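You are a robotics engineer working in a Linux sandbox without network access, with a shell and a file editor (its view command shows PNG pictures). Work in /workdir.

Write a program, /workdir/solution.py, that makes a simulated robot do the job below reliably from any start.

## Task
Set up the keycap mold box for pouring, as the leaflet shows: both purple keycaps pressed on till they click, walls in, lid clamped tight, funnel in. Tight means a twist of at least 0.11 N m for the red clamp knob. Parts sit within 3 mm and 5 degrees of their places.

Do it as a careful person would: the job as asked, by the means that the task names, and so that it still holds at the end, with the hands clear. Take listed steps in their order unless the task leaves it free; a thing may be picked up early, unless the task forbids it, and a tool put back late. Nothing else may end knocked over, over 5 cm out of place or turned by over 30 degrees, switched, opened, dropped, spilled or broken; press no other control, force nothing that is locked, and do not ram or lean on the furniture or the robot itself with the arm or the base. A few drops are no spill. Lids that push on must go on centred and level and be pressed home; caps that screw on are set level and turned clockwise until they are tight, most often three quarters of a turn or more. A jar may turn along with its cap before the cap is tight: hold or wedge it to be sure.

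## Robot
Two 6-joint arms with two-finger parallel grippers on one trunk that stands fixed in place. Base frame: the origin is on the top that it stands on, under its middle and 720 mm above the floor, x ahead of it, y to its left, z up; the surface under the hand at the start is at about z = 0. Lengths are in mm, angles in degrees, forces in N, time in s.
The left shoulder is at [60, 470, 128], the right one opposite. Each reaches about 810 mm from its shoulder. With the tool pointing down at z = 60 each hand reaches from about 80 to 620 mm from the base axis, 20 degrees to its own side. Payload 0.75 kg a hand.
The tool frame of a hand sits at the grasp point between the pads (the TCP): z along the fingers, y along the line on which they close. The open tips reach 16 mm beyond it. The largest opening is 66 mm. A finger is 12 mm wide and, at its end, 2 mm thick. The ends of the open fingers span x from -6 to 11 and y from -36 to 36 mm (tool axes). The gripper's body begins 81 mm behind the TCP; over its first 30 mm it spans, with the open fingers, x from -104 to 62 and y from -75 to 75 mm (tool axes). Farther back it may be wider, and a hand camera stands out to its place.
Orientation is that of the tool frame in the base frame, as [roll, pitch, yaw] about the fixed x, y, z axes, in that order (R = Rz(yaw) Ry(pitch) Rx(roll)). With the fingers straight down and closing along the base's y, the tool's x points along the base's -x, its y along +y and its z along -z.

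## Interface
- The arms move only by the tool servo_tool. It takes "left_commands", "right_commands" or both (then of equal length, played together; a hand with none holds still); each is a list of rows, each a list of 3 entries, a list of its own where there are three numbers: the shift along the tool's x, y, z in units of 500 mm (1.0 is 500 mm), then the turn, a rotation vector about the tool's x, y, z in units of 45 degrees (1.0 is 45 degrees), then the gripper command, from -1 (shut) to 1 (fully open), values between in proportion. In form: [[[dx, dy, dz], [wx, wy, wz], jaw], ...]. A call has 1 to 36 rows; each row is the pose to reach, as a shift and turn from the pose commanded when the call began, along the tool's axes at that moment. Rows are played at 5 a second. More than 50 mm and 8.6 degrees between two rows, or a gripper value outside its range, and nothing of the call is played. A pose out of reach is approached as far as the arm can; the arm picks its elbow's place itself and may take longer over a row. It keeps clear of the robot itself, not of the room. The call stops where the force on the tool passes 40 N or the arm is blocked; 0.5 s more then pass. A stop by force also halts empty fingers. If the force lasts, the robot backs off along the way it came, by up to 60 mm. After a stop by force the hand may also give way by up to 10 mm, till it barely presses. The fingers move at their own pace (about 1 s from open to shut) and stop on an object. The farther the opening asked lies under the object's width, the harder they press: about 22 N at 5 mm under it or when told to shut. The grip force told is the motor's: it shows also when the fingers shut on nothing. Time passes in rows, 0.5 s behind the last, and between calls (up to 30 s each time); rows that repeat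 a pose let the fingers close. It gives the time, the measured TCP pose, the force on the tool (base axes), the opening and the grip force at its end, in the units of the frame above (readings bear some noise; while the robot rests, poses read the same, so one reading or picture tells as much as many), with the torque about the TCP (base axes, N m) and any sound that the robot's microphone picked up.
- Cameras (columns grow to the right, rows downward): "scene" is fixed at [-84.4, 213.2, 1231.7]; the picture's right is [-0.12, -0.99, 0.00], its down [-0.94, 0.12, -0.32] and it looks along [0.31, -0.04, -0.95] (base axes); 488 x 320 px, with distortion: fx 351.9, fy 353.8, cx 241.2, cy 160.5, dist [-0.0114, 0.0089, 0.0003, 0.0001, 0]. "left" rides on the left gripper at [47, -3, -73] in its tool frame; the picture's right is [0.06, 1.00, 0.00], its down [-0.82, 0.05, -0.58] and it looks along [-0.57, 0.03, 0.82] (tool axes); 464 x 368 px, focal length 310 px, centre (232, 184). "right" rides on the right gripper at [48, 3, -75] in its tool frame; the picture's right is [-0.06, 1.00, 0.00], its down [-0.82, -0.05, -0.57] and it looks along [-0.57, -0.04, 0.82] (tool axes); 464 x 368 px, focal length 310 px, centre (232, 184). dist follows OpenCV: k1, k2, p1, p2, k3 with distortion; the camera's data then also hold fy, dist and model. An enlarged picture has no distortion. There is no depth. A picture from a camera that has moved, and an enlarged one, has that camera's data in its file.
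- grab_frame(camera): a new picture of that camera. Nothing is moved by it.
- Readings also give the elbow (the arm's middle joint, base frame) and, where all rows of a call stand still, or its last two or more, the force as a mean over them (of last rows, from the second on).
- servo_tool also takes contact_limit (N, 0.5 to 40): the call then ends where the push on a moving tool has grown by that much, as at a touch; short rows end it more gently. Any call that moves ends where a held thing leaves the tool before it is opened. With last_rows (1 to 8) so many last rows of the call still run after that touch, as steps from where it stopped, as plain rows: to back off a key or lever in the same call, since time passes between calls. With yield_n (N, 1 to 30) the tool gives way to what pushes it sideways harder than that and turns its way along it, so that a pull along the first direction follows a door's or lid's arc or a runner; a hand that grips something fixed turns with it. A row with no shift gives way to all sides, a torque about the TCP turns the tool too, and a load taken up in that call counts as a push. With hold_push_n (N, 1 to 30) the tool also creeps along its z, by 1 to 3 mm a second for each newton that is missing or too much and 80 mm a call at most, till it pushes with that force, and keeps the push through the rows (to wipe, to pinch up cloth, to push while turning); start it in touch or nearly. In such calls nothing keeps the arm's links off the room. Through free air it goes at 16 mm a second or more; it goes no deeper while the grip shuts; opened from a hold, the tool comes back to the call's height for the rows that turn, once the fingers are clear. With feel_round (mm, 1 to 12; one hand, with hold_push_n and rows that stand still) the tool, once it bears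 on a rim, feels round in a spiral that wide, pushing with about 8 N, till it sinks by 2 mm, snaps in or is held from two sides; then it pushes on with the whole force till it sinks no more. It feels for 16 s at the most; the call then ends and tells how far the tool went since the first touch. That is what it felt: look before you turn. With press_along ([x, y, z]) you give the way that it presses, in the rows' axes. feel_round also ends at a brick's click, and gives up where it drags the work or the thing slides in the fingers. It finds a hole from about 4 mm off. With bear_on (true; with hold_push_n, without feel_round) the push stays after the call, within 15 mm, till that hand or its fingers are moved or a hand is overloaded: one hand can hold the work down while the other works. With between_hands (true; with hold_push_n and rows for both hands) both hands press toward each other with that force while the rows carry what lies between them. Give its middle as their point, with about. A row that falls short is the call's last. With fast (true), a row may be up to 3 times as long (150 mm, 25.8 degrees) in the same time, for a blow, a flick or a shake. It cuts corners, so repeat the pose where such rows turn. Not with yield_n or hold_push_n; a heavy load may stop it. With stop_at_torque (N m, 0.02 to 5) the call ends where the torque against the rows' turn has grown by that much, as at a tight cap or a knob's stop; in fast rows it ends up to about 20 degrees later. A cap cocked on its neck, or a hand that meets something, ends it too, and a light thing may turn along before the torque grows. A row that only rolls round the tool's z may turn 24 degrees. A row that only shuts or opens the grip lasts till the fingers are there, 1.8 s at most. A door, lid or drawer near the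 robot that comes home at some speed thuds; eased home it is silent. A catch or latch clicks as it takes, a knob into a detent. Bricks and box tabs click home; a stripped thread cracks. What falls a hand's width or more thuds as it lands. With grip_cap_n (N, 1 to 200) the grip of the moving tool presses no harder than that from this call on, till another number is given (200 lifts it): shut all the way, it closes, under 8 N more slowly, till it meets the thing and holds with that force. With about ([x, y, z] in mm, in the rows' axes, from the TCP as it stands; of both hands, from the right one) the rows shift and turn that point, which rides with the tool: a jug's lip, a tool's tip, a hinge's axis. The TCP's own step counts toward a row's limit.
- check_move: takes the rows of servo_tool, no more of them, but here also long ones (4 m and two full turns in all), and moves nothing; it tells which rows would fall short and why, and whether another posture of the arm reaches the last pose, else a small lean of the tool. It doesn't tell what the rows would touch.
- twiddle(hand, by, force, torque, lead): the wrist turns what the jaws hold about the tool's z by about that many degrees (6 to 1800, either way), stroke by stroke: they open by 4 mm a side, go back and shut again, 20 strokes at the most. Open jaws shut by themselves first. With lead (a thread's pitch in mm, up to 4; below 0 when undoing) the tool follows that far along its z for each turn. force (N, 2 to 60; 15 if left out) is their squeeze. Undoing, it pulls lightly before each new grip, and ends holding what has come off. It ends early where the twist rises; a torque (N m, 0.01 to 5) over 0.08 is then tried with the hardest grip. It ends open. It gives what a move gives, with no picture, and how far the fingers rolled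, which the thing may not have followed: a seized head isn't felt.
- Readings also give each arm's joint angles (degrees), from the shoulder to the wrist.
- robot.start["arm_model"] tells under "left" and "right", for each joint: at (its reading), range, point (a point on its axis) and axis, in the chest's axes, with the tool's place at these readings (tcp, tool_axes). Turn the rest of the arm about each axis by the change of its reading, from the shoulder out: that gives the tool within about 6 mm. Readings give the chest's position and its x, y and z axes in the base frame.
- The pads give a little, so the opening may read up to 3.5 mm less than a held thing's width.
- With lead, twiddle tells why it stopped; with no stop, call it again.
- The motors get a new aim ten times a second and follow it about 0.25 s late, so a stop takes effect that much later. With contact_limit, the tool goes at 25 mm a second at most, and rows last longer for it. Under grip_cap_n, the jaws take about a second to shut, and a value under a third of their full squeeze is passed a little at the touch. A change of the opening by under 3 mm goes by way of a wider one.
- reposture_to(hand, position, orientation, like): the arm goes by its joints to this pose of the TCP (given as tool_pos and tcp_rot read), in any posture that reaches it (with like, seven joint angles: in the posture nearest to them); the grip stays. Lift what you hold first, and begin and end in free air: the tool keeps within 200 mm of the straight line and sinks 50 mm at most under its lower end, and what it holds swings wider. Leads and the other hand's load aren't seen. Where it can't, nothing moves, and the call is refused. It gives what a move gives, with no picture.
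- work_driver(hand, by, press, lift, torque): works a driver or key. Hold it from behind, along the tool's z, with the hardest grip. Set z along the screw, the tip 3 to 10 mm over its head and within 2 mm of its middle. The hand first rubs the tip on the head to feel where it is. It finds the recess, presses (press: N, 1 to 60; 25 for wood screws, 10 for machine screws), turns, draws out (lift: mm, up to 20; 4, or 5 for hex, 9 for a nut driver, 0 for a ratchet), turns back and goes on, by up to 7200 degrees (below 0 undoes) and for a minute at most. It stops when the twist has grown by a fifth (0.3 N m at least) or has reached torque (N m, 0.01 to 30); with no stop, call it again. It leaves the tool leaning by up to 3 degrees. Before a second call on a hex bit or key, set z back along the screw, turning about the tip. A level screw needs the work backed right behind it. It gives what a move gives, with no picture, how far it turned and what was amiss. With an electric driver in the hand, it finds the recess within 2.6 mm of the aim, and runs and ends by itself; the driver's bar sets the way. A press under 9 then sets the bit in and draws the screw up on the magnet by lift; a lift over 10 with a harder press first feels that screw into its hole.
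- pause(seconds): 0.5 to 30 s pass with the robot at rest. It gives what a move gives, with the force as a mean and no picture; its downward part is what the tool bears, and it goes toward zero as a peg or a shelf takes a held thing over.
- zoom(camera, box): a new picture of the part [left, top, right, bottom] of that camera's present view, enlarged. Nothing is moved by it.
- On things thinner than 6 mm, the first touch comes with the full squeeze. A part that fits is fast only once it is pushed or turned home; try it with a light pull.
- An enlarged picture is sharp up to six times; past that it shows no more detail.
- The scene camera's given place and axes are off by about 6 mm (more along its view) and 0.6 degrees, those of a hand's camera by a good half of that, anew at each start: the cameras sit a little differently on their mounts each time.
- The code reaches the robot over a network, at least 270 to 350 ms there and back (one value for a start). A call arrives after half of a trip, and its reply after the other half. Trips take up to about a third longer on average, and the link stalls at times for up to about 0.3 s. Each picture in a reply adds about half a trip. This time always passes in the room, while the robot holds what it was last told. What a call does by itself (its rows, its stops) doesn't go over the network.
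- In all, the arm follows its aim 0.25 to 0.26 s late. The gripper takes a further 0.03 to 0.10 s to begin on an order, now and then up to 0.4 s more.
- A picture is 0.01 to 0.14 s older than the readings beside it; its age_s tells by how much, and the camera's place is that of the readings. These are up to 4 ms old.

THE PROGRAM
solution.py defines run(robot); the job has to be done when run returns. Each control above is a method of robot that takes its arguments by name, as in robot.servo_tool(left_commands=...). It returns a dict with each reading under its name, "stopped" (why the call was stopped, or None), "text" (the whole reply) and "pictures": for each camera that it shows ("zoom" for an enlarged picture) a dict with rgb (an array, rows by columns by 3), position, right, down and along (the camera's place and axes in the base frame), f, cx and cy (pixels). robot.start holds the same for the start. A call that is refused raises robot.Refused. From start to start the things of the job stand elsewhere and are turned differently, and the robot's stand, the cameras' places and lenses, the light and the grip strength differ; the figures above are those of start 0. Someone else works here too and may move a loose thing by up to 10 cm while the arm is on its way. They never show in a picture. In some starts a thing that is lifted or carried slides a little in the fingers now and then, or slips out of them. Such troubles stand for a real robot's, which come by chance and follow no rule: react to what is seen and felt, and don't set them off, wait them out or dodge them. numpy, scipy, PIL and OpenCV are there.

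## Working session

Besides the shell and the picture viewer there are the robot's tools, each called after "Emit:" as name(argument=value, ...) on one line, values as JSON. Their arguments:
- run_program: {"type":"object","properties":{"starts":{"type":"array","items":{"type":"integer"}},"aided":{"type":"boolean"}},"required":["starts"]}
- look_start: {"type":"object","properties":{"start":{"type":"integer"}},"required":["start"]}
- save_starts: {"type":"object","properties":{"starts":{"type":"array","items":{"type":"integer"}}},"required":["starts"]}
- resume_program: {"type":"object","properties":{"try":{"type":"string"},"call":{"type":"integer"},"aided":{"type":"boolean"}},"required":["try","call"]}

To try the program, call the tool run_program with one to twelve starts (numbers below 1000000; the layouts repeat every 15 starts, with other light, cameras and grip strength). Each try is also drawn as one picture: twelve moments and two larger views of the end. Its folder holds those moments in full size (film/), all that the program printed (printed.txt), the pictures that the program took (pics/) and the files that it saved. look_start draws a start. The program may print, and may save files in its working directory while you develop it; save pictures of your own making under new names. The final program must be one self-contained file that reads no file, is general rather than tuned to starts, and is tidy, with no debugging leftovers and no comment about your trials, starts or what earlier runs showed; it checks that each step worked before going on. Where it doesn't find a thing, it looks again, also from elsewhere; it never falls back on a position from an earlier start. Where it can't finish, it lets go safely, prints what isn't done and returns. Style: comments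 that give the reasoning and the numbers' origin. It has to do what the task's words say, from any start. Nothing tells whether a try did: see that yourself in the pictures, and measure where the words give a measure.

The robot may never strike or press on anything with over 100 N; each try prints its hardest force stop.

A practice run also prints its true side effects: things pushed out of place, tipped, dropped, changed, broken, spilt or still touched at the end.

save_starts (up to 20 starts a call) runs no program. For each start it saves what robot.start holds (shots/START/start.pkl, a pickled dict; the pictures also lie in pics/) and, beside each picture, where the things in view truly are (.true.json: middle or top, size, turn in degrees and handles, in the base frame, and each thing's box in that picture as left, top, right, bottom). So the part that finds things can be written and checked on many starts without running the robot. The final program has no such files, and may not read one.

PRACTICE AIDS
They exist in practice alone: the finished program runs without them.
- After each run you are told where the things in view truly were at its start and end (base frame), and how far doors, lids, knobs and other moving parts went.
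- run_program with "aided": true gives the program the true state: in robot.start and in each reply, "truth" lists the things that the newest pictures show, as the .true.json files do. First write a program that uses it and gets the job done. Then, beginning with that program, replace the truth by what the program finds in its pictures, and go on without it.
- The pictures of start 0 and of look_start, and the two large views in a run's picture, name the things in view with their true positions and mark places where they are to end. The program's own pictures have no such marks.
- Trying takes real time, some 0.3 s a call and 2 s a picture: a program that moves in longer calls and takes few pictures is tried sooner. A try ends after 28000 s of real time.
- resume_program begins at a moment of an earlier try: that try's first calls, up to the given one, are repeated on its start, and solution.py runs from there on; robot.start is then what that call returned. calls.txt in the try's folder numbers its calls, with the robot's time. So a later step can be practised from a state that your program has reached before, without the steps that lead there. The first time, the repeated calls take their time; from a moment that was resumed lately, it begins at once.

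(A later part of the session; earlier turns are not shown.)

```bash
cd /workdir/dev; cat p7_bench.py
```

```text
# ======================================================================================
# The bench: what stands where, and moving the arms clear of it
# ======================================================================================

WORK_AREA = np.array([[-20, -420], [600, 640]])     # the table top between the arms, as far as they reach
CLEAR_HEIGHT = 90.0                                 # above the studs and above everything that lies about


class Thing:
    """Something on the bench or in the fingers. Its anchor is its pose when its height and tilt were best known."""

    def __init__(self, shape, T, kind=None, score=1.0):
        self.shape, self.pose, self.anchor, self.kind, self.score = shape, T, T, kind, score

    @property
    def solid(self):
        return self.shape, self.pose

    @property
    def middle(self):
        return apply(self.pose, self.kind.middle if self.kind else (0, 0, 20))

    @property
    def corners(self):
        return apply(self.pose, self.shape.corners)


# A gauge as an arm saw it: its pose in the tool's frame, and the root of that pose's inverse covariance.
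Sighting = collections.namedtuple("Sighting", "arm thing joints seen root")


def in_work_area(point):
    return bool(np.all((point[:2] > WORK_AREA[0]) & (point[:2] < WORK_AREA[1])))


def far_apart(features, first, count):
    """The indices of up to `count` rows that differ as much as they can, beginning with a given one."""
    chosen = [int(first)]
    while len(chosen) < min(count, len(features)):
        chosen.append(int(np.argmax(np.linalg.norm(features[:, None] - features[chosen], axis=2).min(1))))
    return chosen


def scene_picture(robot):
    """The scene camera's view of the work area, put together from tiles enlarged three times."""
    whole = robot.grab_frame(camera="scene")["pictures"]["scene"]
    coarse = Picture(whole)
    outline = coarse.project([(x, y, z) for x in WORK_AREA[:, 0] for y in WORK_AREA[:, 1] for z in (0, 100)]
                             + [(520, 500, 270)])
    low, high = np.clip([outline.min(0), outline.max(0)], 0, coarse.size - 1).astype(int)
    tile, size = coarse.size / 3, tuple(int(n) for n in 3 * (high - low))
    centre = 3 * (np.array([whole["cx"], whole["cy"]]) - low)
    plain = cv2.resize(coarse.rgb[low[1]:high[1], low[0]:high[0]], size).astype(np.float32)
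    canvas = plain.copy()
    counts = np.ceil((high - low) / tile - 0.05).astype(int)
    for corner in itertools.product(*(np.linspace(low[a], max(high[a] - tile[a], low[a]), counts[a]) for a in (0, 1))):
        corner = np.minimum(corner, coarse.size - tile)
        part = robot.zoom(camera="scene", box=np.r_[corner, corner + tile].tolist())["pictures"]["zoom"]
        ratio = 3 * whole["f"] / part["f"]
        warp = np.c_[ratio * np.eye(2), centre - 0.5 - ratio * (np.array([part["cx"], part["cy"]]) - 0.5)]
        image = cv2.warpAffine(part["rgb"][:, :, :3], warp, size, flags=cv2.INTER_CUBIC, borderMode=cv2.BORDER_REPLICATE)
        covered = cv2.dilate(cv2.warpAffine(np.ones(part["rgb"].shape[:2], np.uint8), warp, size), np.ones((7, 7))) > 0
        # Each tile has its own exposure; the plain picture gives a common one.
        canvas[covered] = image[covered] * np.median((plain[covered].sum(1) + 1) / (image[covered].sum(1) + 1.0))
    return Picture(dict(whole, rgb=np.clip(canvas, 0, 255).astype(np.uint8), f=3 * whole["f"], cx=centre[0], cy=centre[1]))


def parking(arm, height=300, reach=190, outward=55):
    """A pose of the hand, drawn in over its own side."""
    x, y, _ = arm.chain.shoulder
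    return shift(x, y, height) @ turn(EZ, outward * np.sign(y)) @ shift(x=reach) @ turn(EY, 180)


def parkings(arm, eye):
    """One pose after another in which an arm hides the least from the scene camera.

    That camera may stand behind the arm. What one pose hides counts more for the next, so that all gets seen.
    """
    poses = [parking(arm, *where) for where in itertools.product((300, 360), (190, 260, 335), (55, 30, 80, 105, 130))]
    poses = [T for T in poses if arm.room(T) > 0]
    points = np.array([*itertools.product(range(60, 441, 20), range(-250, 471, 20), [10]),      # the kit and the leaflet
                       *((450 + z / 2, y, z) for y in range(250, 751, 50) for z in range(10, 270, 50))])
    hidden = np.array([arm.chain.bulk(arm.solve(T)).hides(points, eye) for T in poses])
    weights = np.ones(len(points))
    while True:
        best = np.argmin(hidden @ weights)
        weights += 4 * hidden[best]
        yield poses[best]


class Bench:
    def __init__(self, robot):
        self.robot = robot
        self.arms = [Arm(robot, side) for side in ("left", "right")]
        self.parkings = {arm: parkings(arm, np.array(robot.start["pictures"]["scene"]["position"])) for arm in self.arms}
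        self.trunk = Thing(trunk_shape(), np.eye(4))
        self.leaflet = self.board = self.mold = None        # the mold is the base with all that is on it
        self.loose = []
        self.fitted = []                    # (kind, place) of the parts on the mold
        self.mirages = []                   # the parts that the scene camera showed and a hand's did not
        self.scene_error = np.eye(4)

    # ---------------------------------------------------------------- room to move

    def things(self, without=None):
        return [thing for thing in [self.trunk, self.leaflet, self.board, self.mold] + self.loose
                if thing is not None and thing is not without]

    def clearance(self, T, opening, without=None, load=None):
        """How far (up to 40 mm) the hand at a pose, with what it carries, is from everything."""
        near = apply(T, finger_points(round(opening)))
        if load is not None:
            near = np.vstack([near, apply(T, load.corners)])
        body = apply(T, BODY_POINTS)
        things = self.things(without)
        corners = apply(inv(T), np.vstack([thing.corners for thing in things]))
        gap = min(near[:, 2].min(), body[:, 2].min() - 2, hand_shape(round(opening)).distance(corners))
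        for thing in things:
            back = inv(thing.pose)
            # The body's points are 15 mm apart, and the leaflet's place is known only roughly.
            spare = 15 if thing is self.leaflet else 0
            gap = min(gap, thing.shape.distance(apply(back, near), 40 + spare) - spare,
                      thing.shape.distance(apply(back, body), 46 + spare) - 6 - spare)
        return gap

    def inside_board(self, points):
        """How far points are inside the board's outline; below zero they are over the table."""
        return np.min(BOARD_HALF - np.abs(apply(inv(self.board.pose), points)[..., :2]), axis=-1)

    def ground(self, point):
        """The height of what lies under a point: the table, the board or the mold."""
        heights = np.arange(0, 75, 0.5)
        column = apply(inv(self.mold.pose), np.c_[np.tile(point[:2], (len(heights), 1)), heights])
        return max((heights * (self.mold.shape.gaps(column) < 0.2)).max(), BOARD_TOP * (self.inside_board(point) > 0))

    def on_rails(self, thing):
        return thing.kind is LID and norm(apply(inv(self.board.pose), thing.middle)[:2] - RAILS) < 40

    def height(self, thing):
        """How far a thing seems to float above the table or the board."""
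        corners = thing.corners
        points = np.vstack([a + (corners - a) * share for a in corners[:8] for share in np.linspace(0.1, 1, 10)])
        return (points[:, 2] - BOARD_TOP * (self.inside_board(points) > 0)).min() - thing.shape.corners[:, 2].min()

    def travel(self, arm, T):
        """Bring the hand to a pose above the things, lifting the arm on the way as far as it needs."""
        start, goal = arm.joints, arm.solve(T)
        count = int(np.ceil(max(np.abs(goal - start).max() / 7, apart(arm.pose, T)[0] / 36, 1)))
        best = None
        for lift in (0, 4, 8, 14, 22, 32):
            raised = np.array([0, -lift, 0, 0, lift * (max(start[4], goal[4]) + lift < 120), 0])
            steps = int(np.ceil(lift / 4))
            path = [*np.linspace(start, start + raised, steps + 1), *np.linspace(start + raised, goal + raised, count + 1)[1:],
                    *np.linspace(goal + raised, goal, steps + 1)[1:]]
            poses = [arm.chain.forward(q + arm.offsets) for q in path]
            gaps = [min(self.clearance(P, arm.jaw, load=arm.load), P[2, 3] - 60) for P in poses]
            margin = min(gaps) - min(gaps[0] - 2, gaps[-1] - 2, 20)
            if best is None or margin > best[0]:
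                best = margin, path
            if margin > 0:
                break
        if best[0] < 0: note("tight travel", best[0])
        arm.follow(best[1][1:])
        if apart(arm.pose, T)[0] > 25:
            raise Trouble(f"the {arm.side} arm didn't get where it was sent")

    def park(self, arm, T=None):
        T = parking(arm) if T is None else T
        if apart(arm.pose, T)[0] > 30:
            self.travel(arm, T)

    def use(self, arm):
        """Make room for an arm by parking the other."""
        for other in self.arms:
            if other is not arm:
                self.park(other)

    def viewpoints(self, arm, target, distance):
        """Poses, clear of everything, in which the hand's camera has a point just above the fingertips."""
        sight = arm.mount[:3, :3] @ arm.frame.ray((arm.frame.centre[0], 95))
        poses = []
        for yaw, (pitch, roll) in itertools.product(range(0, 360, 30), ((0, 0), (-22, 12), (-22, -12), (18, 0), (-35, 0))):
            T = turn(EZ, yaw) @ turn(EY, 180 + pitch) @ turn(EX, roll)
            T = shift(*(target - apply(T, arm.mount[:3, 3] + distance * sight))) @ T
            if arm.room(T) > 2 and T[2, 3] > CLEAR_HEIGHT + TIP_Z and self.clearance(T, OPEN, load=arm.load) > 25:
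                poses.append(T)
        return poses

    # ---------------------------------------------------------------- looking

    def overview(self):
        """The scene camera's picture, with both arms out of the way."""
        for arm in self.arms:
            self.park(arm, next(self.parkings[arm]))
        picture = scene_picture(self.robot)
        picture.camera = self.scene_error @ picture.camera
        picture.blockers = [self.trunk.solid] + [(arm.chain.bulk(arm.joints), np.eye(4)) for arm in self.arms]
        return picture

    def views(self, point, count, distance=215):
        """Pictures of a point from up to `count` sides, the steepest first, by the arm that gets round it best."""
        arm, poses = max(((arm, self.viewpoints(arm, point, distance)) for arm in self.arms),
                         key=lambda choice: len(choice[1]))
        eyes = np.array([(T @ arm.mount)[:3, 3] for T in poses])
        for index in far_apart(eyes, eyes[:, 2].argmax(), count) if poses else ():
            self.use(arm)
            arm.jaw = OPEN if arm.load is None else 0
            self.travel(arm, poses[index])
            yield arm.look()

    def survey(self):
        """Find what the scene camera shows. Its place is only roughly known, so all is 20 mm off at worst."""
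        def seek(shape, around, *where):
            """A right fit scores over 0.6 and a wrong one about 0.3. Then the arms are moved for another picture."""
            fits = []
            while len(fits) < 3 and not (fits and best_of(fits).score > 0.55):
                if len(fits) == len(pictures):
                    pictures.append(self.overview())
                found = search(shape, pictures[len(fits)], around, *where)
                fits.append(found._replace(pose=pictures[len(fits)].slide(found.pose, around[2, 3])))
            return Thing(shape, best_of(fits).pose, score=best_of(fits).score)

        pictures = []
        facing = turn(EZ, -90)      # the leaflet and the board stand so that the robot can read them
        self.leaflet = seek(leaflet_shape(), shift(520, 450, 0) @ facing, (130, 230), range(-24, 25, 3), 8)
        self.board = seek(board_shape(), shift(290, 100, 0) @ facing, (130, 230), range(-18, 19, 2), 8)
        self.board.pose = flat(self.board.pose)
        self.mold = seek(base_shape(), shift(240, 80, 6), (220, 280), range(0, 180, 6), 6)
        self.loose = []
        for picture in itertools.chain(pictures, (self.overview() for _ in range(2 - len(pictures)))):
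            for kind in KINDS:
                self.notice(kind, picture)
            show(picture, [t.solid for t in self.things()[1:]], "scene")
            if len(self.loose) >= sum(len(kind.places) for kind in KINDS):
                break
        if all(thing.kind is not LID for thing in self.loose):      # its rails are the first place for a hand to look
            self.loose.append(Thing(LID.shape, self.board.pose @ shift(*RAILS, RAIL_TOP), LID, 0.0))
        note("survey", [round(t.score, 2) for t in self.things()[1:4]], [(t.kind.name, round(t.score, 2), round(tilt(t.pose))) for t in self.loose])

    def locate_board(self, picture):
        """Fit the board anew in a hand's picture. Its racks tell best how the walls in them stand."""
        board = self.board
        board.pose = flat(fit(board.shape, board.pose, picture, 8, (4, 4, 0.5, 0.1, 0.1, 0.6), others=[self.mold.solid]).pose)
        for wall, (x, y) in itertools.product(self.loose, RACKS):
            along, across, _ = apply(inv(board.pose), wall.middle)
            if wall.kind in WALLS and abs(along - x) < 81 and abs(across - y) < 10 and abs(wall.pose[2, 2]) > 0.9:
                wall.pose = board.pose @ shift(along, y, BOARD_TOP)

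    def spot_lid(self, picture):
        """The lid is as white as the table, so only its edges tell. It is sought on its rails first."""
        anywhere = ((shift(*picture.on_level(picture.size / 2, BOARD_TOP)), (130, 130)) if picture.arm
                    else (shift(280, 60, BOARD_TOP), (220, 360)))
        for around, *where in ((self.board.pose @ shift(*RAILS, RAIL_TOP), (24, 24), range(-15, 16, 5), 3),
                               (*anywhere, range(0, 180, 5), 6)):
            found = search(LID.shape, picture, around, *where, [self.mold.solid])
            found = found._replace(pose=picture.slide(found.pose, around[2, 3]))
            # The mold's plate and walls are as long as the lid, and so look like it.
            if found.score > 0.6 and found.count > 200 and norm((found.pose - self.mold.pose)[:2, 3]) > 60:
                return [found]
        return []

    def notice(self, kind, picture):
        """Enter the loose parts of one kind that a picture shows, and return them."""
        def level_at(pixel):
            for level in self.mold.pose[2, 3] + np.array([LID_TOP, LID_LEVEL, PLATE_TOP]):
                if abs(self.ground(picture.on_level(pixel, level + 5)) - level) < 4.5:
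                    return level
            return BOARD_TOP / 2

        # The leaflet has pictures of the parts, and parts that are in their places are not loose.
        ignored = [self.leaflet.solid] + [(kind.shape, self.mold.pose @ shift(z=height) @ place)
                                          for other, place in self.fitted if other is kind for height in (0, kind.seat)]
        fits = self.spot_lid(picture) if kind is LID else spot(kind, picture, level_at, [self.mold.solid], ignored)
        close = picture.arm is not None
        seen = [Thing(kind.shape, found.pose, kind, found.score) for found in fits if found.score > (0.25 if close else 0.12)]
        seen = [new for new in seen if in_work_area(new.middle)
                and (close or all(old.kind is not kind or norm(old.middle - new.middle) > 20 for old in self.mirages))]
        self.loose = [old for old in self.loose if old.kind is not kind
                      or all(norm(old.middle - new.middle) > 28 for new in seen)] + seen
        return seen

    def settle(self, thing, picture, reach):
        """Refine a loose part's pose. A picture tells depth and tilt poorly, so resting on something is preferred."""
        def refined(start, spread):
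            return fit(kind.shape, start, picture, reach, spread, kind.paint, [self.mold.solid])

        kind = thing.kind
        free = refined(thing.pose, (6, 6, 6, 12, 12, 12))
        middle = apply(free.pose, kind.middle)
        # The lid on its rails and a wall that stands on the board can only be level.
        level_only = self.on_rails(thing) or (kind in WALLS and tilt(free.pose) < 20 and self.inside_board(thing.corners).min() > 0)
        pixel, choices = picture.project(middle), [] if level_only else [(free.score - 0.1, free)]
        note("  free", round(free.score, 2), free.count, d6(free.pose, thing.pose), "tilt", tilt(free.pose), "z", free.pose[2, 3])
        ground = self.ground(middle)
        levels = {ground} | ({0, BOARD_TOP} if abs(self.inside_board(middle)) < 12 else set())
        for level in [RAIL_TOP] if self.on_rails(thing) else levels:
            found = refined(on_ray(kind, kind.levelled(free.pose), picture, pixel, level), (6, 6, 0.4, 0.2, 0.2, 8))
            choices.append((found.score + 0.03 * (level == ground), found))
            note("  level", level, round(found.score, 2), d6(found.pose, thing.pose), "z", found.pose[2, 3])
        gap = self.height(Thing(kind.shape, free.pose))
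        if abs(gap) < 9 and not level_only:     # it may lean on the board's edge
            start = shift(*(picture.on_level(pixel, middle[2] - gap) - middle)) @ free.pose
            found = refined(start, (6, 6, 0.4, 6, 6, 8))
            choices.append((found.score - 0.07, found))
            note("  leaning", round(found.score, 2), d6(found.pose, thing.pose), "tilt", tilt(found.pose))
        # From some sides a leaning part looks like an upright one, so what was seen before counts a little too.
        best = max(choices, key=lambda choice: choice[0] - 0.04 * (angle(choice[1].pose[:3, 2], thing.pose[:3, 2]) > 18))[1]
        thing.pose, thing.score = best.pose, best.score

    def locate(self, thing, picture, others=()):
        """Fit the mold or the lid anew in a hand's picture. Tells whether it was found."""
        def slid(T):
            """Pushed about, it keeps its height and tilt, which one picture tells poorly."""
            start = pose((swing(T[:3, 2], thing.anchor[:3, 2]) @ T)[:3, :3], picture.slide(T, thing.anchor[2, 3])[:3, 3])
            return fit(thing.shape, start, picture, 4, (4, 4, 1, 0.4, 0.4, 2), others=others)

        best, free = slid(thing.pose), track(thing.shape, thing.pose, picture, others)
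        if free.score > best.score + 0.05:
            best = best_of([best, slid(free.pose)])
        note("  located", round(best.score, 2), best.count, d6(best.pose, thing.pose), "free", round(free.score, 2), d6(free.pose, best.pose) if free.score > best.score + 0.05 else "")
        # A close view of the mold, with under 600 edge points, may fit best at a wrong tilt. On the board's edge it leans by 9 degrees at most.
        credible = thing is not self.mold or (free.count > 600 and tilt(free.pose) < 9)
        if credible and free.score > max(best.score + 0.08, 0.7) and best_of([best, free]) is free:
            best, thing.anchor = free, free.pose
        show(picture, [(thing.shape, best.pose), *others], f"located {best.score:.2f}")
        if best.score > 0.55:
            thing.pose = best.pose
        return best.score > 0.55

    def seek_mold(self):
        """Find the mold anew after it has been moved. The smallest turn keeps its two ends apart."""
        picture = self.overview()
        found = search(self.mold.shape, picture, self.mold.anchor, (170, 170), range(-90, 90, 6), 6)
        note("mold sought", round(found.score, 2), d6(found.pose, self.mold.pose))
        self.mold.pose = picture.slide(found.pose, self.mold.anchor[2, 3])
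        if not any(self.locate(self.mold, picture) for picture in self.views(self.mold.middle, 3)):
            raise Trouble("the mold is not to be seen")

    # ---------------------------------------------------------------- calibrating

    def sightings(self, arm, gauges):
        """See the gauges in postures that differ as much as they can: six of the handier one, two of the other."""
        rounds = [(thing, max((self.viewpoints(arm, thing.middle, distance) for distance in (215, 290)),
                              key=lambda poses: min(len(poses), 24))) for thing in gauges]
        for (thing, poses), count in zip(sorted(rounds, key=lambda one: -min(len(one[1]), 24)), (6, 2)):
            if not poses:
                continue
            joints = np.array([arm.solve(T) for T in poses]) * [1, 1, 1, 2, 2, 0.5]
            chosen = far_apart(joints, np.argmin(np.abs(joints[:, 3]) + np.abs(joints[:, 5])), count)
            for number, index in enumerate(chosen[:1] + sorted(chosen[1:], key=lambda i: joints[i, 5])):
                self.travel(arm, poses[index])
                picture = arm.look_at(thing.corners, 70 if number < 2 else 12)
                found = fit(thing.shape, track(thing.shape, thing.pose, picture).pose, picture, 2)
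                note("  view", arm.side, thing is self.mold, round(found.score, 2), found.count, d6(found.pose, thing.pose))
                show(picture, [(thing.shape, found.pose)], "gauge")
                if found.score > 0.62:
                    # No picture is trusted to better than 0.3 mm and 0.2 degrees.
                    spread = np.linalg.inv(found.weight) + np.diag(np.r_[[0.3] * 3, np.radians([0.2] * 3)] ** 2)
                    thing.pose = found.pose
                    yield Sighting(arm, thing, arm.joints, inv(arm.pose) @ found.pose,
                                   np.linalg.cholesky(np.linalg.inv(spread)).T)

    def solve_offsets(self, sightings):
        """Find the joints' offsets with which all sightings show each gauge at one place, resting where it should.

        Gives how far each sighting is off, as a multiple of what is to be expected.
        """
        usual = np.array([0.8, 0.6, 0.6, 1.0, 1.0, 3.0])      # degrees, from the task's 2 to 6 at the fingers
        guesses = {one.thing: one.thing.pose for one in sightings}
        levels = [RAIL_TOP if self.on_rails(thing) else T[2, 3] - self.height(thing) for thing, T in guesses.items()]

        def misses(x):
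            x = x.reshape(-1, 6)
            for arm, offsets in zip(self.arms, x):
                arm.offsets = offsets.copy()
            for (thing, T), step in zip(guesses.items(), x[2:]):
                thing.pose = nudge(T, step * [1, 1, 1, 0.01, 0.01, 0.01])
            return np.concatenate([root @ difference(arm.chain.forward(q + arm.offsets) @ seen, thing.pose)
                                   for arm, thing, q, seen, root in sightings] + list(x[:2] / usual)
                                  + [[(thing.pose[2, 3] - level) / 0.7 for thing, level in zip(guesses, levels)]])

        start = np.concatenate([arm.offsets for arm in self.arms] + [np.zeros(6 * len(guesses))])
        left = misses(least_squares(misses, start).x)[:6 * len(sightings)]
        return np.sqrt(np.mean(left.reshape(-1, 6) ** 2, axis=1))

    def calibrate(self):
        """Find the errors of both arms and of the scene camera from pictures of the mold and the lid."""
        gauges = [self.mold] + [thing for thing in self.loose if thing.kind is LID]
        surveyed = {thing: thing.pose for thing in self.things(self.trunk)}
        sightings = []
        for arm in reversed(self.arms):
            self.use(arm)
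            for sighting in self.sightings(arm, gauges):
                sightings.append(sighting)
                self.solve_offsets(sightings)
            # A wrong fit, or a gauge that someone has moved, stands out from the rest.
            while sightings and (misfits := self.solve_offsets(sightings)).max() > 3.5:
                note("  dropped", misfits)
                del sightings[misfits.argmax()]
            if sum(one.arm is arm for one in sightings) < 4:
                raise Trouble(f"the {arm.side} arm's pictures don't agree")
            # The gauges' shift tells the scene camera's error for all things, unless they have been moved.
            seen = {one.thing for one in sightings}
            errors = [error for thing in seen if norm(error := (thing.pose - surveyed[thing])[:2, 3]) < 28]
            self.scene_error = shift(*np.mean(errors or [(0, 0)], axis=0))
            for thing, T in surveyed.items():
                thing.pose = thing.anchor = thing.pose if thing in seen else self.scene_error @ T
            note("calibrated", arm.side, misfits, [a.offsets for a in self.arms], [(t.pose[:3, 3], round(tilt(t.pose), 1)) for t in gauges], errors)

    def get_ready(self):
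        """Calibrate the cameras and the arms, and find the things."""
        self.scene_error = np.eye(4)
        for arm in self.arms:
            arm.offsets = np.zeros(6)
            # The black fingers don't show against something dark; the arm is then moved to bare table.
            if not arm.find_mount(arm.look()):
                note("mount doubtful", arm.side)
                self.park(arm)
                arm.find_mount(arm.look())
        self.survey()
        self.calibrate()
```

```bash
cd /workdir/dev; cat p9_job.py
```

```text
# ======================================================================================
# The job
# ======================================================================================

# Where a part is aimed at in one try after another, along and across the fingers' gap. The slots
# and holes forgive about 1.2 mm, and a picture tells the first of these two ways less well.
AIMS = [(0, 0), (0, 0), (1.3, 0), (-1.3, 0), (0, 1), (0, -1), (2.8, 0), (-2.8, 0)]
TIGHT = 0.21        # N m as read: the 0.11 asked for, and up to 0.1 of the wrist's friction and noise
NEARLY_DOWN = 1850  # degrees of a knob, which then has 0.7 mm of its thread left


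def blocked(arm):
    """Whether something holds the hand up. In free air it stays within 1.3 mm of its goal and reads up to 6 N."""
    return arm.pose[2, 3] - arm.goal[2, 3] > 2.3 and arm.push > 7


class Job(Planner):
    def __init__(self, robot):
        super().__init__(robot)
        self.lost = None        # where a part left the fingers that hasn't been seen since
        self.tried = []         # where parts were when the hands set out to take them
        self.misses = 0         # how often the part in work has missed its place
        self.turned = [0, 0]    # how far each knob has been screwed on, in degrees

    # ---------------------------------------------------------------- taking a part

    def find(self, kind):
        """The handiest loose part of a kind. If none is known, look from ever more places."""
        def known():
            return [thing for thing in self.loose if thing.kind is kind]

        def bother(thing):
            failures = sum(norm(thing.middle - point) < 30 for point in self.tried)
            return norm(thing.middle - self.mold.middle) + 300 * failures + 1000 * (thing.score < 0.2)

        near = self.mold.middle
        if self.lost is not None:
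            near, self.lost = self.lost * (1, 1, 0), None
            self.loose = [thing for thing in self.loose if thing.kind is not kind]
            self.notice(kind, self.overview())
            for picture in self.views(near, 1, 260):
                seen = self.notice(kind, picture)
                show(picture, [one.solid for one in seen], "where lost")
        if not known():
            self.notice(kind, self.overview())
        # At 290 mm a hand's camera sees 430 by 340 mm, so these views overlap by half.
        grid = np.array(list(itertools.product((110, 280, 450), range(-250, 600, 165), [10])))
        for point in sorted(grid, key=lambda point: norm(point - near)):
            if not known():
                for picture in self.views(point, 1, 290):
                    seen = self.notice(kind, picture)
                    show(picture, [one.solid for one in seen], "sweep")
        if not known():
            raise Trouble(f"no {kind.name} is to be seen")
        thing = min(known(), key=bother)
        self.tried.append(thing.middle)
        return thing

    def notice_anew(self, thing, picture):
        """The part as a picture shows it, however it lies now, or None. Someone may have moved it."""
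        self.loose.remove(thing)
        if thing.kind is LID:
            seen = [thing] * self.locate(thing, picture)
            self.loose += seen
        else:
            seen = self.notice(thing.kind, picture)
        show(picture, [one.solid for one in seen] + [self.board.solid], f"{thing.kind.name} {[round(one.score, 2) for one in seen]}")
        return min(seen, key=lambda one: norm(one.middle - thing.middle), default=None)

    def find_again(self, thing, picture):
        """Find a part anew in a hand's picture, and in an enlarged one if it doesn't plainly stand upright."""
        self.locate_board(picture)
        found = self.notice_anew(thing, picture)
        if found and (found.score < 0.7 or tilt(found.pose) > 8):
            picture = picture.arm.look_at(found.corners, 40)
            found = self.notice_anew(found, picture)
        if not found:
            self.mirages.append(thing)
            raise Trouble(f"the {thing.kind.name} isn't where it was")
        self.settle(found, picture, 3)
        if norm(found.middle - thing.middle) < 20:      # the earlier view, from another side, may have told more
            self.settle(thing, picture, 3)
            note("  earlier", thing.score, tilt(thing.pose), "new", found.score, tilt(found.pose))
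            if thing.score > found.score + 0.03:
                found.pose, found.score = thing.pose, thing.score
        return found

    def get_over(self, thing, place):
        """Bring a hand over a part, planning anew with each look at it. Gives the part and the plan."""
        plan = self.plan(thing, place)
        if plan is None:        # a closer look may show that it lies otherwise
            for picture in self.views(thing.middle, 3):
                thing = self.find_again(thing, picture)
                if plan := self.plan(thing, place, picture.arm):
                    break
        for _ in range(4):
            if plan is None:
                break
            arm, before = plan.arm, thing.middle
            self.use(arm)
            arm.jaw = OPEN
            self.travel(arm, drawn_back(plan.pick))
            thing = self.find_again(thing, arm.look())
            plan = self.plan(thing, place, arm)
            if plan and plan.arm is arm and norm(thing.middle - before) < 30:
                return thing, plan
        raise Trouble(f"no grasp takes the {thing.kind.name} to its place")

    def pick(self, thing, place):
        """Take a part up, in a grasp that brings it to its place or on its way there. Gives the arm."""
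        thing, plan = self.get_over(thing, place)
        kind, arm, grasp = thing.kind, plan.arm, plan.grasp
        arm.jaw = plan.opening
        self.travel(arm, drawn_back(plan.pick))
        arm.move(plan.pick @ shift(z=-32))
        arm.set_jaw(plan.opening)
        picture = arm.look_at(thing.corners, 30)
        self.settle(thing, picture, 4)
        show(picture, [thing.solid], f"close {thing.score:.2f}")
        if thing.score < 0.75:
            thing = self.find_again(thing, picture)
        T = min((thing.pose @ twin @ grasp.pose for twin in kind.twins), key=lambda T: apart(T, plan.pick)[1])
        note("pick", kind.name, arm.side, round(plan.cost, 1), "score", thing.score, "lean", 180 - tilt(T), "tilt", tilt(thing.pose), "height", self.height(thing), d6(T, plan.pick))
        truth(thing, arm)
        distance, turned = apart(T, plan.pick)
        if thing.score < 0.45 or distance > 10 or turned > 18:
            raise Trouble(f"the {kind.name} doesn't lie as it seemed")
        for deeper in (0, 2.5):
            arm.approach(T @ shift(z=deeper), -32 * T[:3, 2], stay=True)
            note("  at", d6(arm.pose, T))
            arm.set_jaw(0)
            note("  grip", arm.opening, arm.reply[arm.side + "_grip_force"], d6(arm.pose, T))
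            # A keycap narrows upward, so under 15.6 mm the fingers hold it so high up that it slips out easily.
            if deeper or kind is not KEYCAP or not 11 < arm.opening < 15.6:
                break
            arm.set_jaw(plan.opening)
        # The pads give, so the opening reads up to 3.5 mm less than the part's width.
        if not -3.6 < arm.opening - grasp.width < 2:
            raise Trouble(f"the fingers didn't close on the {kind.name} as they should")
        self.loose.remove(thing)
        arm.grasp, arm.source = grasp, T @ inv(grasp.pose)
        held = inv(arm.pose) @ arm.source
        held[1, 3] = inv(grasp.pose)[1, 3]      # the fingers centre the part between them
        arm.load = Thing(kind.shape, held, kind)
        arm.move(shift(z=14) @ T, 5)
        arm.move(shift(z=60) @ T, 15)
        if not self.see_load(arm, arm.look_at(apply(arm.pose, arm.load.corners), 40), 0.5):
            self.put_aside(arm, place)
            raise Trouble(f"the {kind.name} wasn't in the fingers as it should be")
        self.tried.pop()
        self.failed.clear()
        return arm

    @staticmethod
    def check_grip(arm):
        if arm.opening < 2:     # the thinnest part is 5 mm
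            raise Trouble(f"the {arm.load.kind.name} has slipped out of the fingers")

    def see_load(self, arm, picture, doubt=0.2, caught=False):
        """Find how far the part has slid in the fingers. Tells whether it is seen there.

        It slides straight down, or up when it is pressed, and sags if it is held off its middle. A wall
        that was `caught` at one end may have turned either way. A picture tells depth and turns
        poorly, so the rest of the pose counts as known to `doubt` mm and degrees.
        """
        def slid(by, sag):
            start = shift(z=by) @ pads @ turn(EY, sag) @ inv(pads) @ held
            return fit(load.shape, start, view, 3, (doubt, doubt, 1, doubt, doubt + (caught or sag != 0), 2 * doubt), load.kind.paint)

        self.check_grip(arm)
        load, plumb = arm.load, swing(arm.pose[:3, 2], -EZ) @ arm.pose
        view, held = picture.seen_from(plumb), inv(plumb) @ arm.pose @ load.pose
        pads = inv(plumb) @ arm.pose @ shift(TIP_X, 0, TIP_Z - 5)
        lever = pads[0, 3] - apply(held, load.kind.middle)[0]
        best = slid(0, 0)
        note("  in hand", round(best.score, 2), best.count, d6(best.pose, held), "opening", arm.opening)
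        if caught:
            turned = best_of(slid(by, sag) for by in (-3, 0) for sag in np.arange(-24.5, 25, 3.5))
            note("  turned?", round(turned.score, 2), turned.count, d6(turned.pose, held))
            if turned.score > best.score + 0.02:
                best = turned
        elif best.score < 0.9:
            sags = np.sign(lever) * np.arange(0, 11, 3.5) if abs(lever) > 5.5 else [0]
            moved = best_of(slid(by, sag) for by in (-3, 0, 2.5, 5, 8, 11) for sag in sags)
            note("  slid?", round(moved.score, 2), moved.count, d6(moved.pose, held))
            if moved.score > max(best.score + 0.06, 0.5):
                best = moved
        show(picture, [(load.shape, plumb @ best.pose)], f"held {best.score:.2f}")
        truth(load, arm, self.mold, inv(arm.pose) @ plumb @ best.pose)
        if best.score > 0.45:
            load.pose = inv(arm.pose) @ plumb @ best.pose
        return best.score > 0.45

    # ---------------------------------------------------------------- letting go of it

    def let_go(self, arm, spare=RELEASE):
        """Ease the press, open the fingers a little and draw them back."""
        arm.go_on(shift(z=-0.5) @ arm.pose, step=4)
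        arm.load = None
        arm.set_jaw(min(arm.grasp.width + spare, OPEN))
        self.withdraw(arm)

    @staticmethod
    def withdraw(arm):
        T = arm.pose
        arm.move(T @ shift(z=-15), 5)
        arm.move(drawn_back(T), 15)

    def set_down(self, arm, T):
        """Lower the held part till it touches, which should be near the tool pose T, and let go of it."""
        wall = arm.load.kind in WALLS
        arm.approach(shift(z=12) @ T, 18 * EZ)
        # A wall that is held by its edges would tip in the fingers under a press, and it stands only within 4 degrees.
        for height in range(6, -1 if wall and arm.grasp.width > 5 else -9, -2):
            arm.go_on(shift(z=height) @ T)
            # A part that has turned in the fingers touches early, and is pressed level.
            if blocked(arm) and (height < 0 or arm.push > 14):
                break
        self.check_grip(arm)
        self.loose.append(Thing(arm.load.shape, arm.pose @ arm.load.pose, arm.load.kind))
        note("  set down at", height)
        truth(self.loose[-1], arm)
        self.let_go(arm, 16 if wall else RELEASE)
        truth(self.loose[-1], arm)

    def put_aside(self, arm, place):
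        """Set the held part down on a free spot, so that it can be taken anew."""
        self.rise(arm)
        station = self.station_for(arm, place)
        note("station", station[:3, 3], tilt(station), station is arm.source)
        self.travel(arm, above(station @ inv(arm.load.pose), apply(station, arm.load.shape.corners)[:, 2].min()))
        self.see_load(arm, arm.look())
        self.set_down(arm, station @ inv(arm.load.pose))

    # ---------------------------------------------------------------- putting it in

    def see_both(self, arm):
        """Find the held part and the mold in one picture, so that the arm's errors drop out.

        Tells whether the part sits in the fingers as it should.
        """
        picture = arm.look()
        sits = self.see_load(arm, picture)
        before = self.mold.pose
        if not self.locate(self.mold, picture, [(arm.load.shape, arm.pose @ arm.load.pose)]):
            self.rise(arm)
            self.seek_mold()
            raise Trouble("the mold wasn't where it had been")
        if apart(self.mold.pose, before)[0] > 20:
            raise Trouble("the mold has been moved")
        return sits

    def tool_at(self, arm, place, height):
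        """The tool's pose that holds the part this far above a place."""
        return self.mold.pose @ shift(z=height) @ place @ inv(arm.load.pose)

    def miss(self, arm, place):
        """How far the held part is beside a place, at the worst end of its foot, and how far above it."""
        kind = arm.load.kind
        foot = kind.shape.corners[kind.shape.corners[:, 2] < 1] * (not kind.round)
        off = apply(inv(self.mold.pose) @ arm.pose @ arm.load.pose, foot) - apply(place, foot)
        return np.linalg.norm(off[:, :2], axis=1).max(), off[:, 2].mean()

    def line_up(self, arm, place):
        """Bring the held part just above where it goes in. Tells whether it still sits in the fingers as it should."""
        kind = arm.load.kind
        T = above(self.tool_at(arm, place, 0), self.mold.pose[2, 3] + place[2, 3])
        if kind is LID:     # it hides the mold, so the look is taken from beside it
            T = max((shift(z=up) @ T @ shift(y=y) for y in (85, -85) for up in (20, 0)),
                    key=lambda P: min(arm.room(P), self.clearance(P, OPEN, load=arm.load), 8))
        self.travel(arm, T)
        if not self.see_both(arm):
            return False
        for _ in range(3):
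            arm.approach(self.tool_at(arm, place, kind.entry + 4), 18 * self.mold.pose[:3, 2])
            if not (self.see_load(arm, arm.look()) if kind is LID else self.see_both(arm)):
                return False
            note("  lined up", np.array(self.miss(arm, place)))
            if self.miss(arm, place)[0] < 0.9 and tilt(inv(self.mold.pose) @ arm.pose @ arm.load.pose) < 2:
                break
        return True

    def press(self, arm, place, height, circle=0.0):
        """Lower the held part to a height, after circling there if asked. Tells whether something holds it up."""
        around = [apply(turn(EZ, a), circle * EX) for a in range(0, 720, 45) if circle]
        feet = apply(self.mold.pose @ shift(z=height) @ place, around + [0 * EX])
        # The tool keeps its attitude: a degree's turn back through the joints' slack would put it 3 mm off.
< truncated lines 288-295 >
...ace):
        """Lower the held part into its place. Tells whether it got there."""
        kind = arm.load.kind
        if kind is KEYCAP:      # it clicks at 12 to 20 N
            arm.clicked = False
            for height in range(-3, -25, -3):
                self.press(arm, place, height)
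                if arm.clicked or arm.push > 24:
                    break
            return arm.clicked
        height = kind.entry
        while height > kind.seat - 9:
            # Short steps where it may catch, and at the end, where a stiff posture adds 7 N with each mm.
            height -= 5 if kind.seat + 7 < height < kind.entry - 10 else 2
            if not self.press(arm, place, height):
                continue
            if self.miss(arm, place)[1] < kind.seat + 1.5:
                if arm.push > 12:
                    break
            # Circling frees what is caught, but the long wall would only turn in the fingers till it is half in.
            elif kind is LONG_WALL and height > 12 or self.press(arm, place, height, circle=2.5):
                break
        # The heights are known to about 1.5 mm, so a part that stops 2.6 mm high is caught on something.
        return self.miss(arm, place)[1] < kind.seat + 2.6

    def insert(self, arm, place):
        """Put the held part into its place and let go of it. Tells whether that could be done in this grasp."""
        kind = arm.load.kind
        # A lid that catches at one end turns in the fingers, which a picture hardly shows.
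        for _ in range(2 if kind is LID else 4):
            twin = self.place_options(arm, kind, arm.load.pose, arm.grasp.width, self.mold.pose @ place, lenient=1.5)[1]
            if twin is None or not arm.grasp.direct:
                break
            aim = place @ twin @ shift(*AIMS[self.misses % len(AIMS)])
            if not self.line_up(arm, aim):
                break
            if self.push_home(arm, aim):
                self.let_go(arm)
                return True
            self.misses += 1
            arm.move(self.tool_at(arm, aim, kind.entry + 15), 5)
            if not self.see_load(arm, arm.look(), 0.4 if kind in WALLS else 0.7, caught=kind in WALLS):
                break
        return False

    def height_in_place(self, kind, place, picture):
        """How far above its place a picture shows a part, or None if it doesn't show it there."""
        expected = shift(z=kind.seat / 2) @ place
        if not self.locate(self.mold, picture, [(kind.shape, self.mold.pose @ expected)]):
            return None
        in_front = [] if kind is KNOB else [(self.mold.shape, np.eye(4))]
        part = fit(kind.shape, expected, picture.seen_from(self.mold.pose), 4, (0.5, 0.5, 4, 1, 1, 1), kind.paint, in_front)
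        note("  in place", round(part.score, 2), part.count, d6(part.pose, place))
        show(picture, [(kind.shape, self.mold.pose @ part.pose)], "after")
        off = difference(part.pose, place)
        return off[2] if part.score > 0.5 and norm(off[:2]) < 2.5 and tilt(part.pose) < 4 else None

    def seen_below(self, height, kind, place, arm=None):
        """Whether a part is seen in its place and lower than a height, by an arm that is there or from other sides."""
        if arm is not None:
            arm.set_jaw(OPEN)
        for picture in itertools.chain([arm.look()] if arm else [], self.views(apply(self.mold.pose, place[:3, 3]), 2)):
            seen = self.height_in_place(kind, place, picture)
            if seen is not None and seen < height:
                return True
        return False

    def bring(self, kind, place):
        """Bring a part into its place, from wherever it is now. It may have to be set down on the way."""
        for _ in range(5):
            arm = next((arm for arm in self.arms if arm.load is not None), None)
            if arm is None:
                # What slipped out over the mold may have fallen into place; a keycap has to click, though.
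                near = self.lost is not None and norm(self.lost - self.mold.middle) < 150
                if near and kind is not KEYCAP and self.seen_below(kind.seat + 2.5, kind, place):
                    self.lost = None
                    return
                arm = self.pick(self.find(kind), place)
            self.use(arm)
            if not self.insert(arm, place):
                self.put_aside(arm, place)
                continue
            self.lost = self.mold.middle
            if not self.seen_below(kind.seat + 2.5, kind, place, arm):
                break
            self.lost = None
            return
        raise Trouble(f"the {kind.name} doesn't get into its place")

    # ---------------------------------------------------------------- screwing the knobs down

    def over_knob(self, knob):
        """The tool's pose, with its axis on the stud, in which the fingertips reach 7 mm down a knob's side."""
        height = max(THREAD - self.turned[knob] / 360, 0)
        return self.mold.pose @ KNOB.places[knob] @ shift(z=height + KNOB_HEIGHT - 7 + TIP_Z) @ turn(EY, 180)

    def look_at_knob(self, knob):
        """Bring a hand over a knob and look at it. Gives the arm and the rolls of the wrist that it may take."""
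        T = self.over_knob(knob)
        arm, rolls = max(((arm, self.roll_range(arm, T)) for arm in self.arms),
                         key=lambda choice: len(choice[1]) + min(choice[0].room(T), 10) - apart(choice[0].pose, T)[0] / 40)
        if not rolls:
            raise Trouble("there is no room for a hand at the knob")
        # The camera looks along the tool's -x, and should have the rest of the mold in view.
        view = max((arm.rolled(T, roll) for roll in rolls), key=lambda P: P[:3, 0] @ (T[:3, 3] - self.mold.middle))
        self.use(arm)
        arm.jaw = OPEN
        self.travel(arm, drawn_back(view))
        height = self.height_in_place(KNOB, KNOB.places[knob], arm.look())
        note("  knob", knob, arm.side, rolls[0], rolls[-1], height, self.turned)
        if height is None or apart(T, self.over_knob(knob))[0] > 20:
            self.seek_mold()
            raise Trouble("the knob wasn't where it had been")
        if height > max(THREAD - self.turned[knob] / 360, 0) + 3:      # it has not followed the fingers
            self.turned[knob] = 360 * max(THREAD - height, 0)
        return arm, rolls

    def carry_mold(self, knob, way):
        """Move the mold about this way, by a knob that is on its thread. It is lifted over the board's edge."""
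        def gap(step):
            T = shift(z=BOARD_TOP + 2) @ flat(step @ self.mold.pose)
            return min(3, *(min(other.shape.distance(apply(inv(other.pose) @ T, self.mold.shape.corners)),
                                self.mold.shape.distance(apply(inv(T), other.corners))) for other in self.things(self.mold)))

        arm, rolls = self.look_at_knob(knob)
        step = max((shift(*apply(turn(EZ, aside), way)) for aside in (0, 20, -20, 40, -40)), key=gap)
        note("  carrying the mold", step[:3, 3], gap(step))
        self.grip_knob(arm, knob, np.clip(arm.joints[5], rolls[0], rolls[-1]), 0)
        for T in [shift(z=10) @ arm.pose, shift(z=10) @ step @ arm.pose, step @ arm.pose]:
            arm.move(T, 3)
            truth(Thing(KNOB.shape, shift(z=TIP_Z + 7) @ turn(EY, 180), KNOB), arm, self.mold)
        self.mold.pose = step @ self.mold.pose
        self.release_knob(arm, 0)
        self.withdraw(arm)

    def get_over_knob(self, knob):
        """Get ready to turn a knob. Less than 105 mm from the mast's axis the hand can hardly turn, so the mold is moved."""
        outward = self.over_knob(knob)[:3, 3] * (1, 1, 0)
        if norm(outward) < 105 and self.turned[1 - knob] > 720:
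            self.carry_mold(1 - knob, (118 - norm(outward)) * unit(outward))
        arm, rolls = self.look_at_knob(knob)
        if len(rolls) < 8:
            raise Trouble("there is no room to turn the knob")
        return arm, rolls

    def grip_knob(self, arm, knob, roll, depth):
        """Grip a knob with the wrist rolled back, and bear down on it so that the mold doesn't turn along."""
        arm.jaw = KNOB_OPENING
        arm.roll(arm.joints[5] - roll, 23)
        T = arm.rolled(self.over_knob(knob), roll)
        if apart(arm.pose, T)[0] > 2:
            arm.approach(T, 22 * EZ, stay=True)
        arm.set_jaw(0)
        note("  gripped", arm.opening, d6(arm.pose, T))
        if abs(arm.opening - 24.5) > 3:
            raise Trouble("the fingers didn't close on the knob as they should")
        arm.goal = arm.pose
        if depth:
            arm.go_on(shift(z=-depth) @ arm.goal)

    @staticmethod
    def release_knob(arm, depth):
        if depth:
            arm.go_on(shift(z=depth) @ arm.goal)
        arm.set_jaw(KNOB_OPENING)

    def spin(self, knob, limit):
        """Turn a knob on by up to three turns, to `limit` degrees in all at the most. Tells whether it resisted."""
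        arm, rolls = self.get_over_knob(knob)
        free = True
        for _ in range(min(6, int(np.ceil(950 / (rolls[-1] - rolls[0]))))):
            stroke = min(rolls[-1] - rolls[0], limit - self.turned[knob])
            if not free or stroke < 10:
                break
            # A push is needed only to catch the thread, and when the knob is about to get tight.
            depth = 0 if 0 < self.turned[knob] < NEARLY_DOWN - 10 else 3
            self.grip_knob(arm, knob, rolls[-1], depth)
            start = arm.joints[5]
            # Near the end the stroke stops at less, as a tight knob may take the mold along with under 0.12 N m.
            free = arm.roll(stroke, 10 if depth else 12, stop_at_torque=0.08 if depth and self.turned[knob] else 0.12)
            self.turned[knob] += start - arm.joints[5]
            note("  stroke", start - arm.joints[5], free, arm.twist, arm.opening, arm.push)
            truth(Thing(KNOB.shape, shift(z=TIP_Z + 7) @ turn(EY, 180), KNOB), arm, self.mold)
            self.release_knob(arm, depth * free)
        self.withdraw(arm)
        return not free

    def wrench(self, knob):
        """Turn a knob on in steps of 2 degrees, till two readings show that it is tight. Tells whether they did."""
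        arm, rolls = self.get_over_knob(knob)
        self.grip_knob(arm, knob, np.clip(arm.joints[5], rolls[0] + 35, rolls[-1]), 4)
        start, readings = arm.joints[5], 0
        for _ in range(16):
            if readings < 2:
                arm.roll(2, 2)
                readings += arm.twist > TIGHT
                note("  fine", arm.twist, arm.aim[5] - arm.joints[5], arm.push)
        self.turned[knob] += start - arm.joints[5]
        truth(Thing(KNOB.shape, shift(z=TIP_Z + 7) @ turn(EY, 180), KNOB), arm, self.mold)
        self.release_knob(arm, 4)
        self.withdraw(arm)
        return readings == 2

    def run_down(self, knob):
        """Screw a knob on till it is just above the lid."""
        for _ in range(14):
            if self.turned[knob] > NEARLY_DOWN - 10 or (self.spin(knob, NEARLY_DOWN) and self.wrench(knob)):
                return
        raise Trouble("the knob doesn't go down its thread")

    def tighten(self, knob, resists):
        """Screw a knob down till it is tight, and see that it is on the lid then."""
        for _ in range(8):
            if (resists or self.spin(knob, np.inf)) and self.wrench(knob):
                if not self.seen_below(2.5, KNOB, KNOB.places[knob]):
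                    raise Trouble("the knob is stiff, but not down on the lid")
                return
            resists = False
        raise Trouble("the knob doesn't get tight")

    def clamp(self):
        """Tighten the knobs in turn, so that the lid stays level. The second may ease the first, which is tried again."""
        near, far = sorted((0, 1), key=lambda knob: norm(self.over_knob(knob)[:2, 3]))
        for knob in (far, near):
            self.persist(3, self.run_down, knob)
        for knob, resists in ((far, False), (near, False), (far, True)):
            self.persist(3, self.tighten, knob, resists)

    # ---------------------------------------------------------------- going on when a step fails

    def rise(self, arm):
        """Bring a hand, with what it holds, up to where it is clear of everything."""
        if arm.load is not None:
            low = apply(arm.pose, arm.load.corners)[:, 2].min()
            if low < CLEAR_HEIGHT - 10:
                arm.move(above(arm.pose, low), 8)
        elif arm.pose[2, 3] < CLEAR_HEIGHT + TIP_Z - 5:
            self.withdraw(arm)

    def recover(self):
        """Find out whether a part is still held, free an empty hand and raise both."""
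        for arm in self.arms:
            if arm.load is not None:
                arm.set_jaw(0)
                if arm.opening < 2:
                    self.lost, arm.load = arm.pose[:3, 3], None
            else:
                self.failed.append(arm.pose)
            if arm.load is None and arm.jaw == 0:
                arm.set_jaw(min(arm.opening + RELEASE, OPEN))
            self.rise(arm)

    def persist(self, tries, step, *arguments):
        """Try a step till it works."""
        for attempt in range(tries):
            self.ways = None
            try:
                if attempt:
                    self.recover()
                for arm in self.arms:
                    if attempt > 1 and arm.load is None:    # from there it takes another way
                        self.park(arm)
                return step(*arguments)
            except (Trouble, self.robot.Refused) as error:
                reason = str(error)
                note("TROUBLE", reason)
                print("!", reason[:90], end="; ")
                dump(self)
        raise Trouble(reason)

    def install(self, kind, place):
        note("=====", kind.name)
        self.misses = 0
        self.persist(8, self.bring, kind, place)
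        self.mold.shape.add(knob_room() if kind is KNOB else kind.shape, place)
        self.fitted.append((kind, place))

    def leave(self):
        """Set down what is still held, and draw both arms back."""
        self.recover()
        for arm in self.arms:
            if arm.load is not None:
                self.put_aside(arm, arm.load.kind.places[0])
            self.park(arm)


def work(robot):
    job = Job(robot)
    steps = [(f"{kind.name} in place", functools.partial(job.install, kind, place))
             for kind in KINDS for place in kind.places]
    steps.insert(-1, ("knobs tight", job.clamp))
    try:
        job.persist(3, job.get_ready)
        while steps:
            steps[0][1]()
            del steps[0]
        print("The mold box is ready for pouring.")
    except Trouble as trouble:
        print(f"Stopped, as {trouble}. Not done:", ", ".join(name for name, _ in steps))
    try:
        job.persist(3, job.leave)
    except Trouble as trouble:
        print(f"The arms are not drawn back, as {trouble}.")
```

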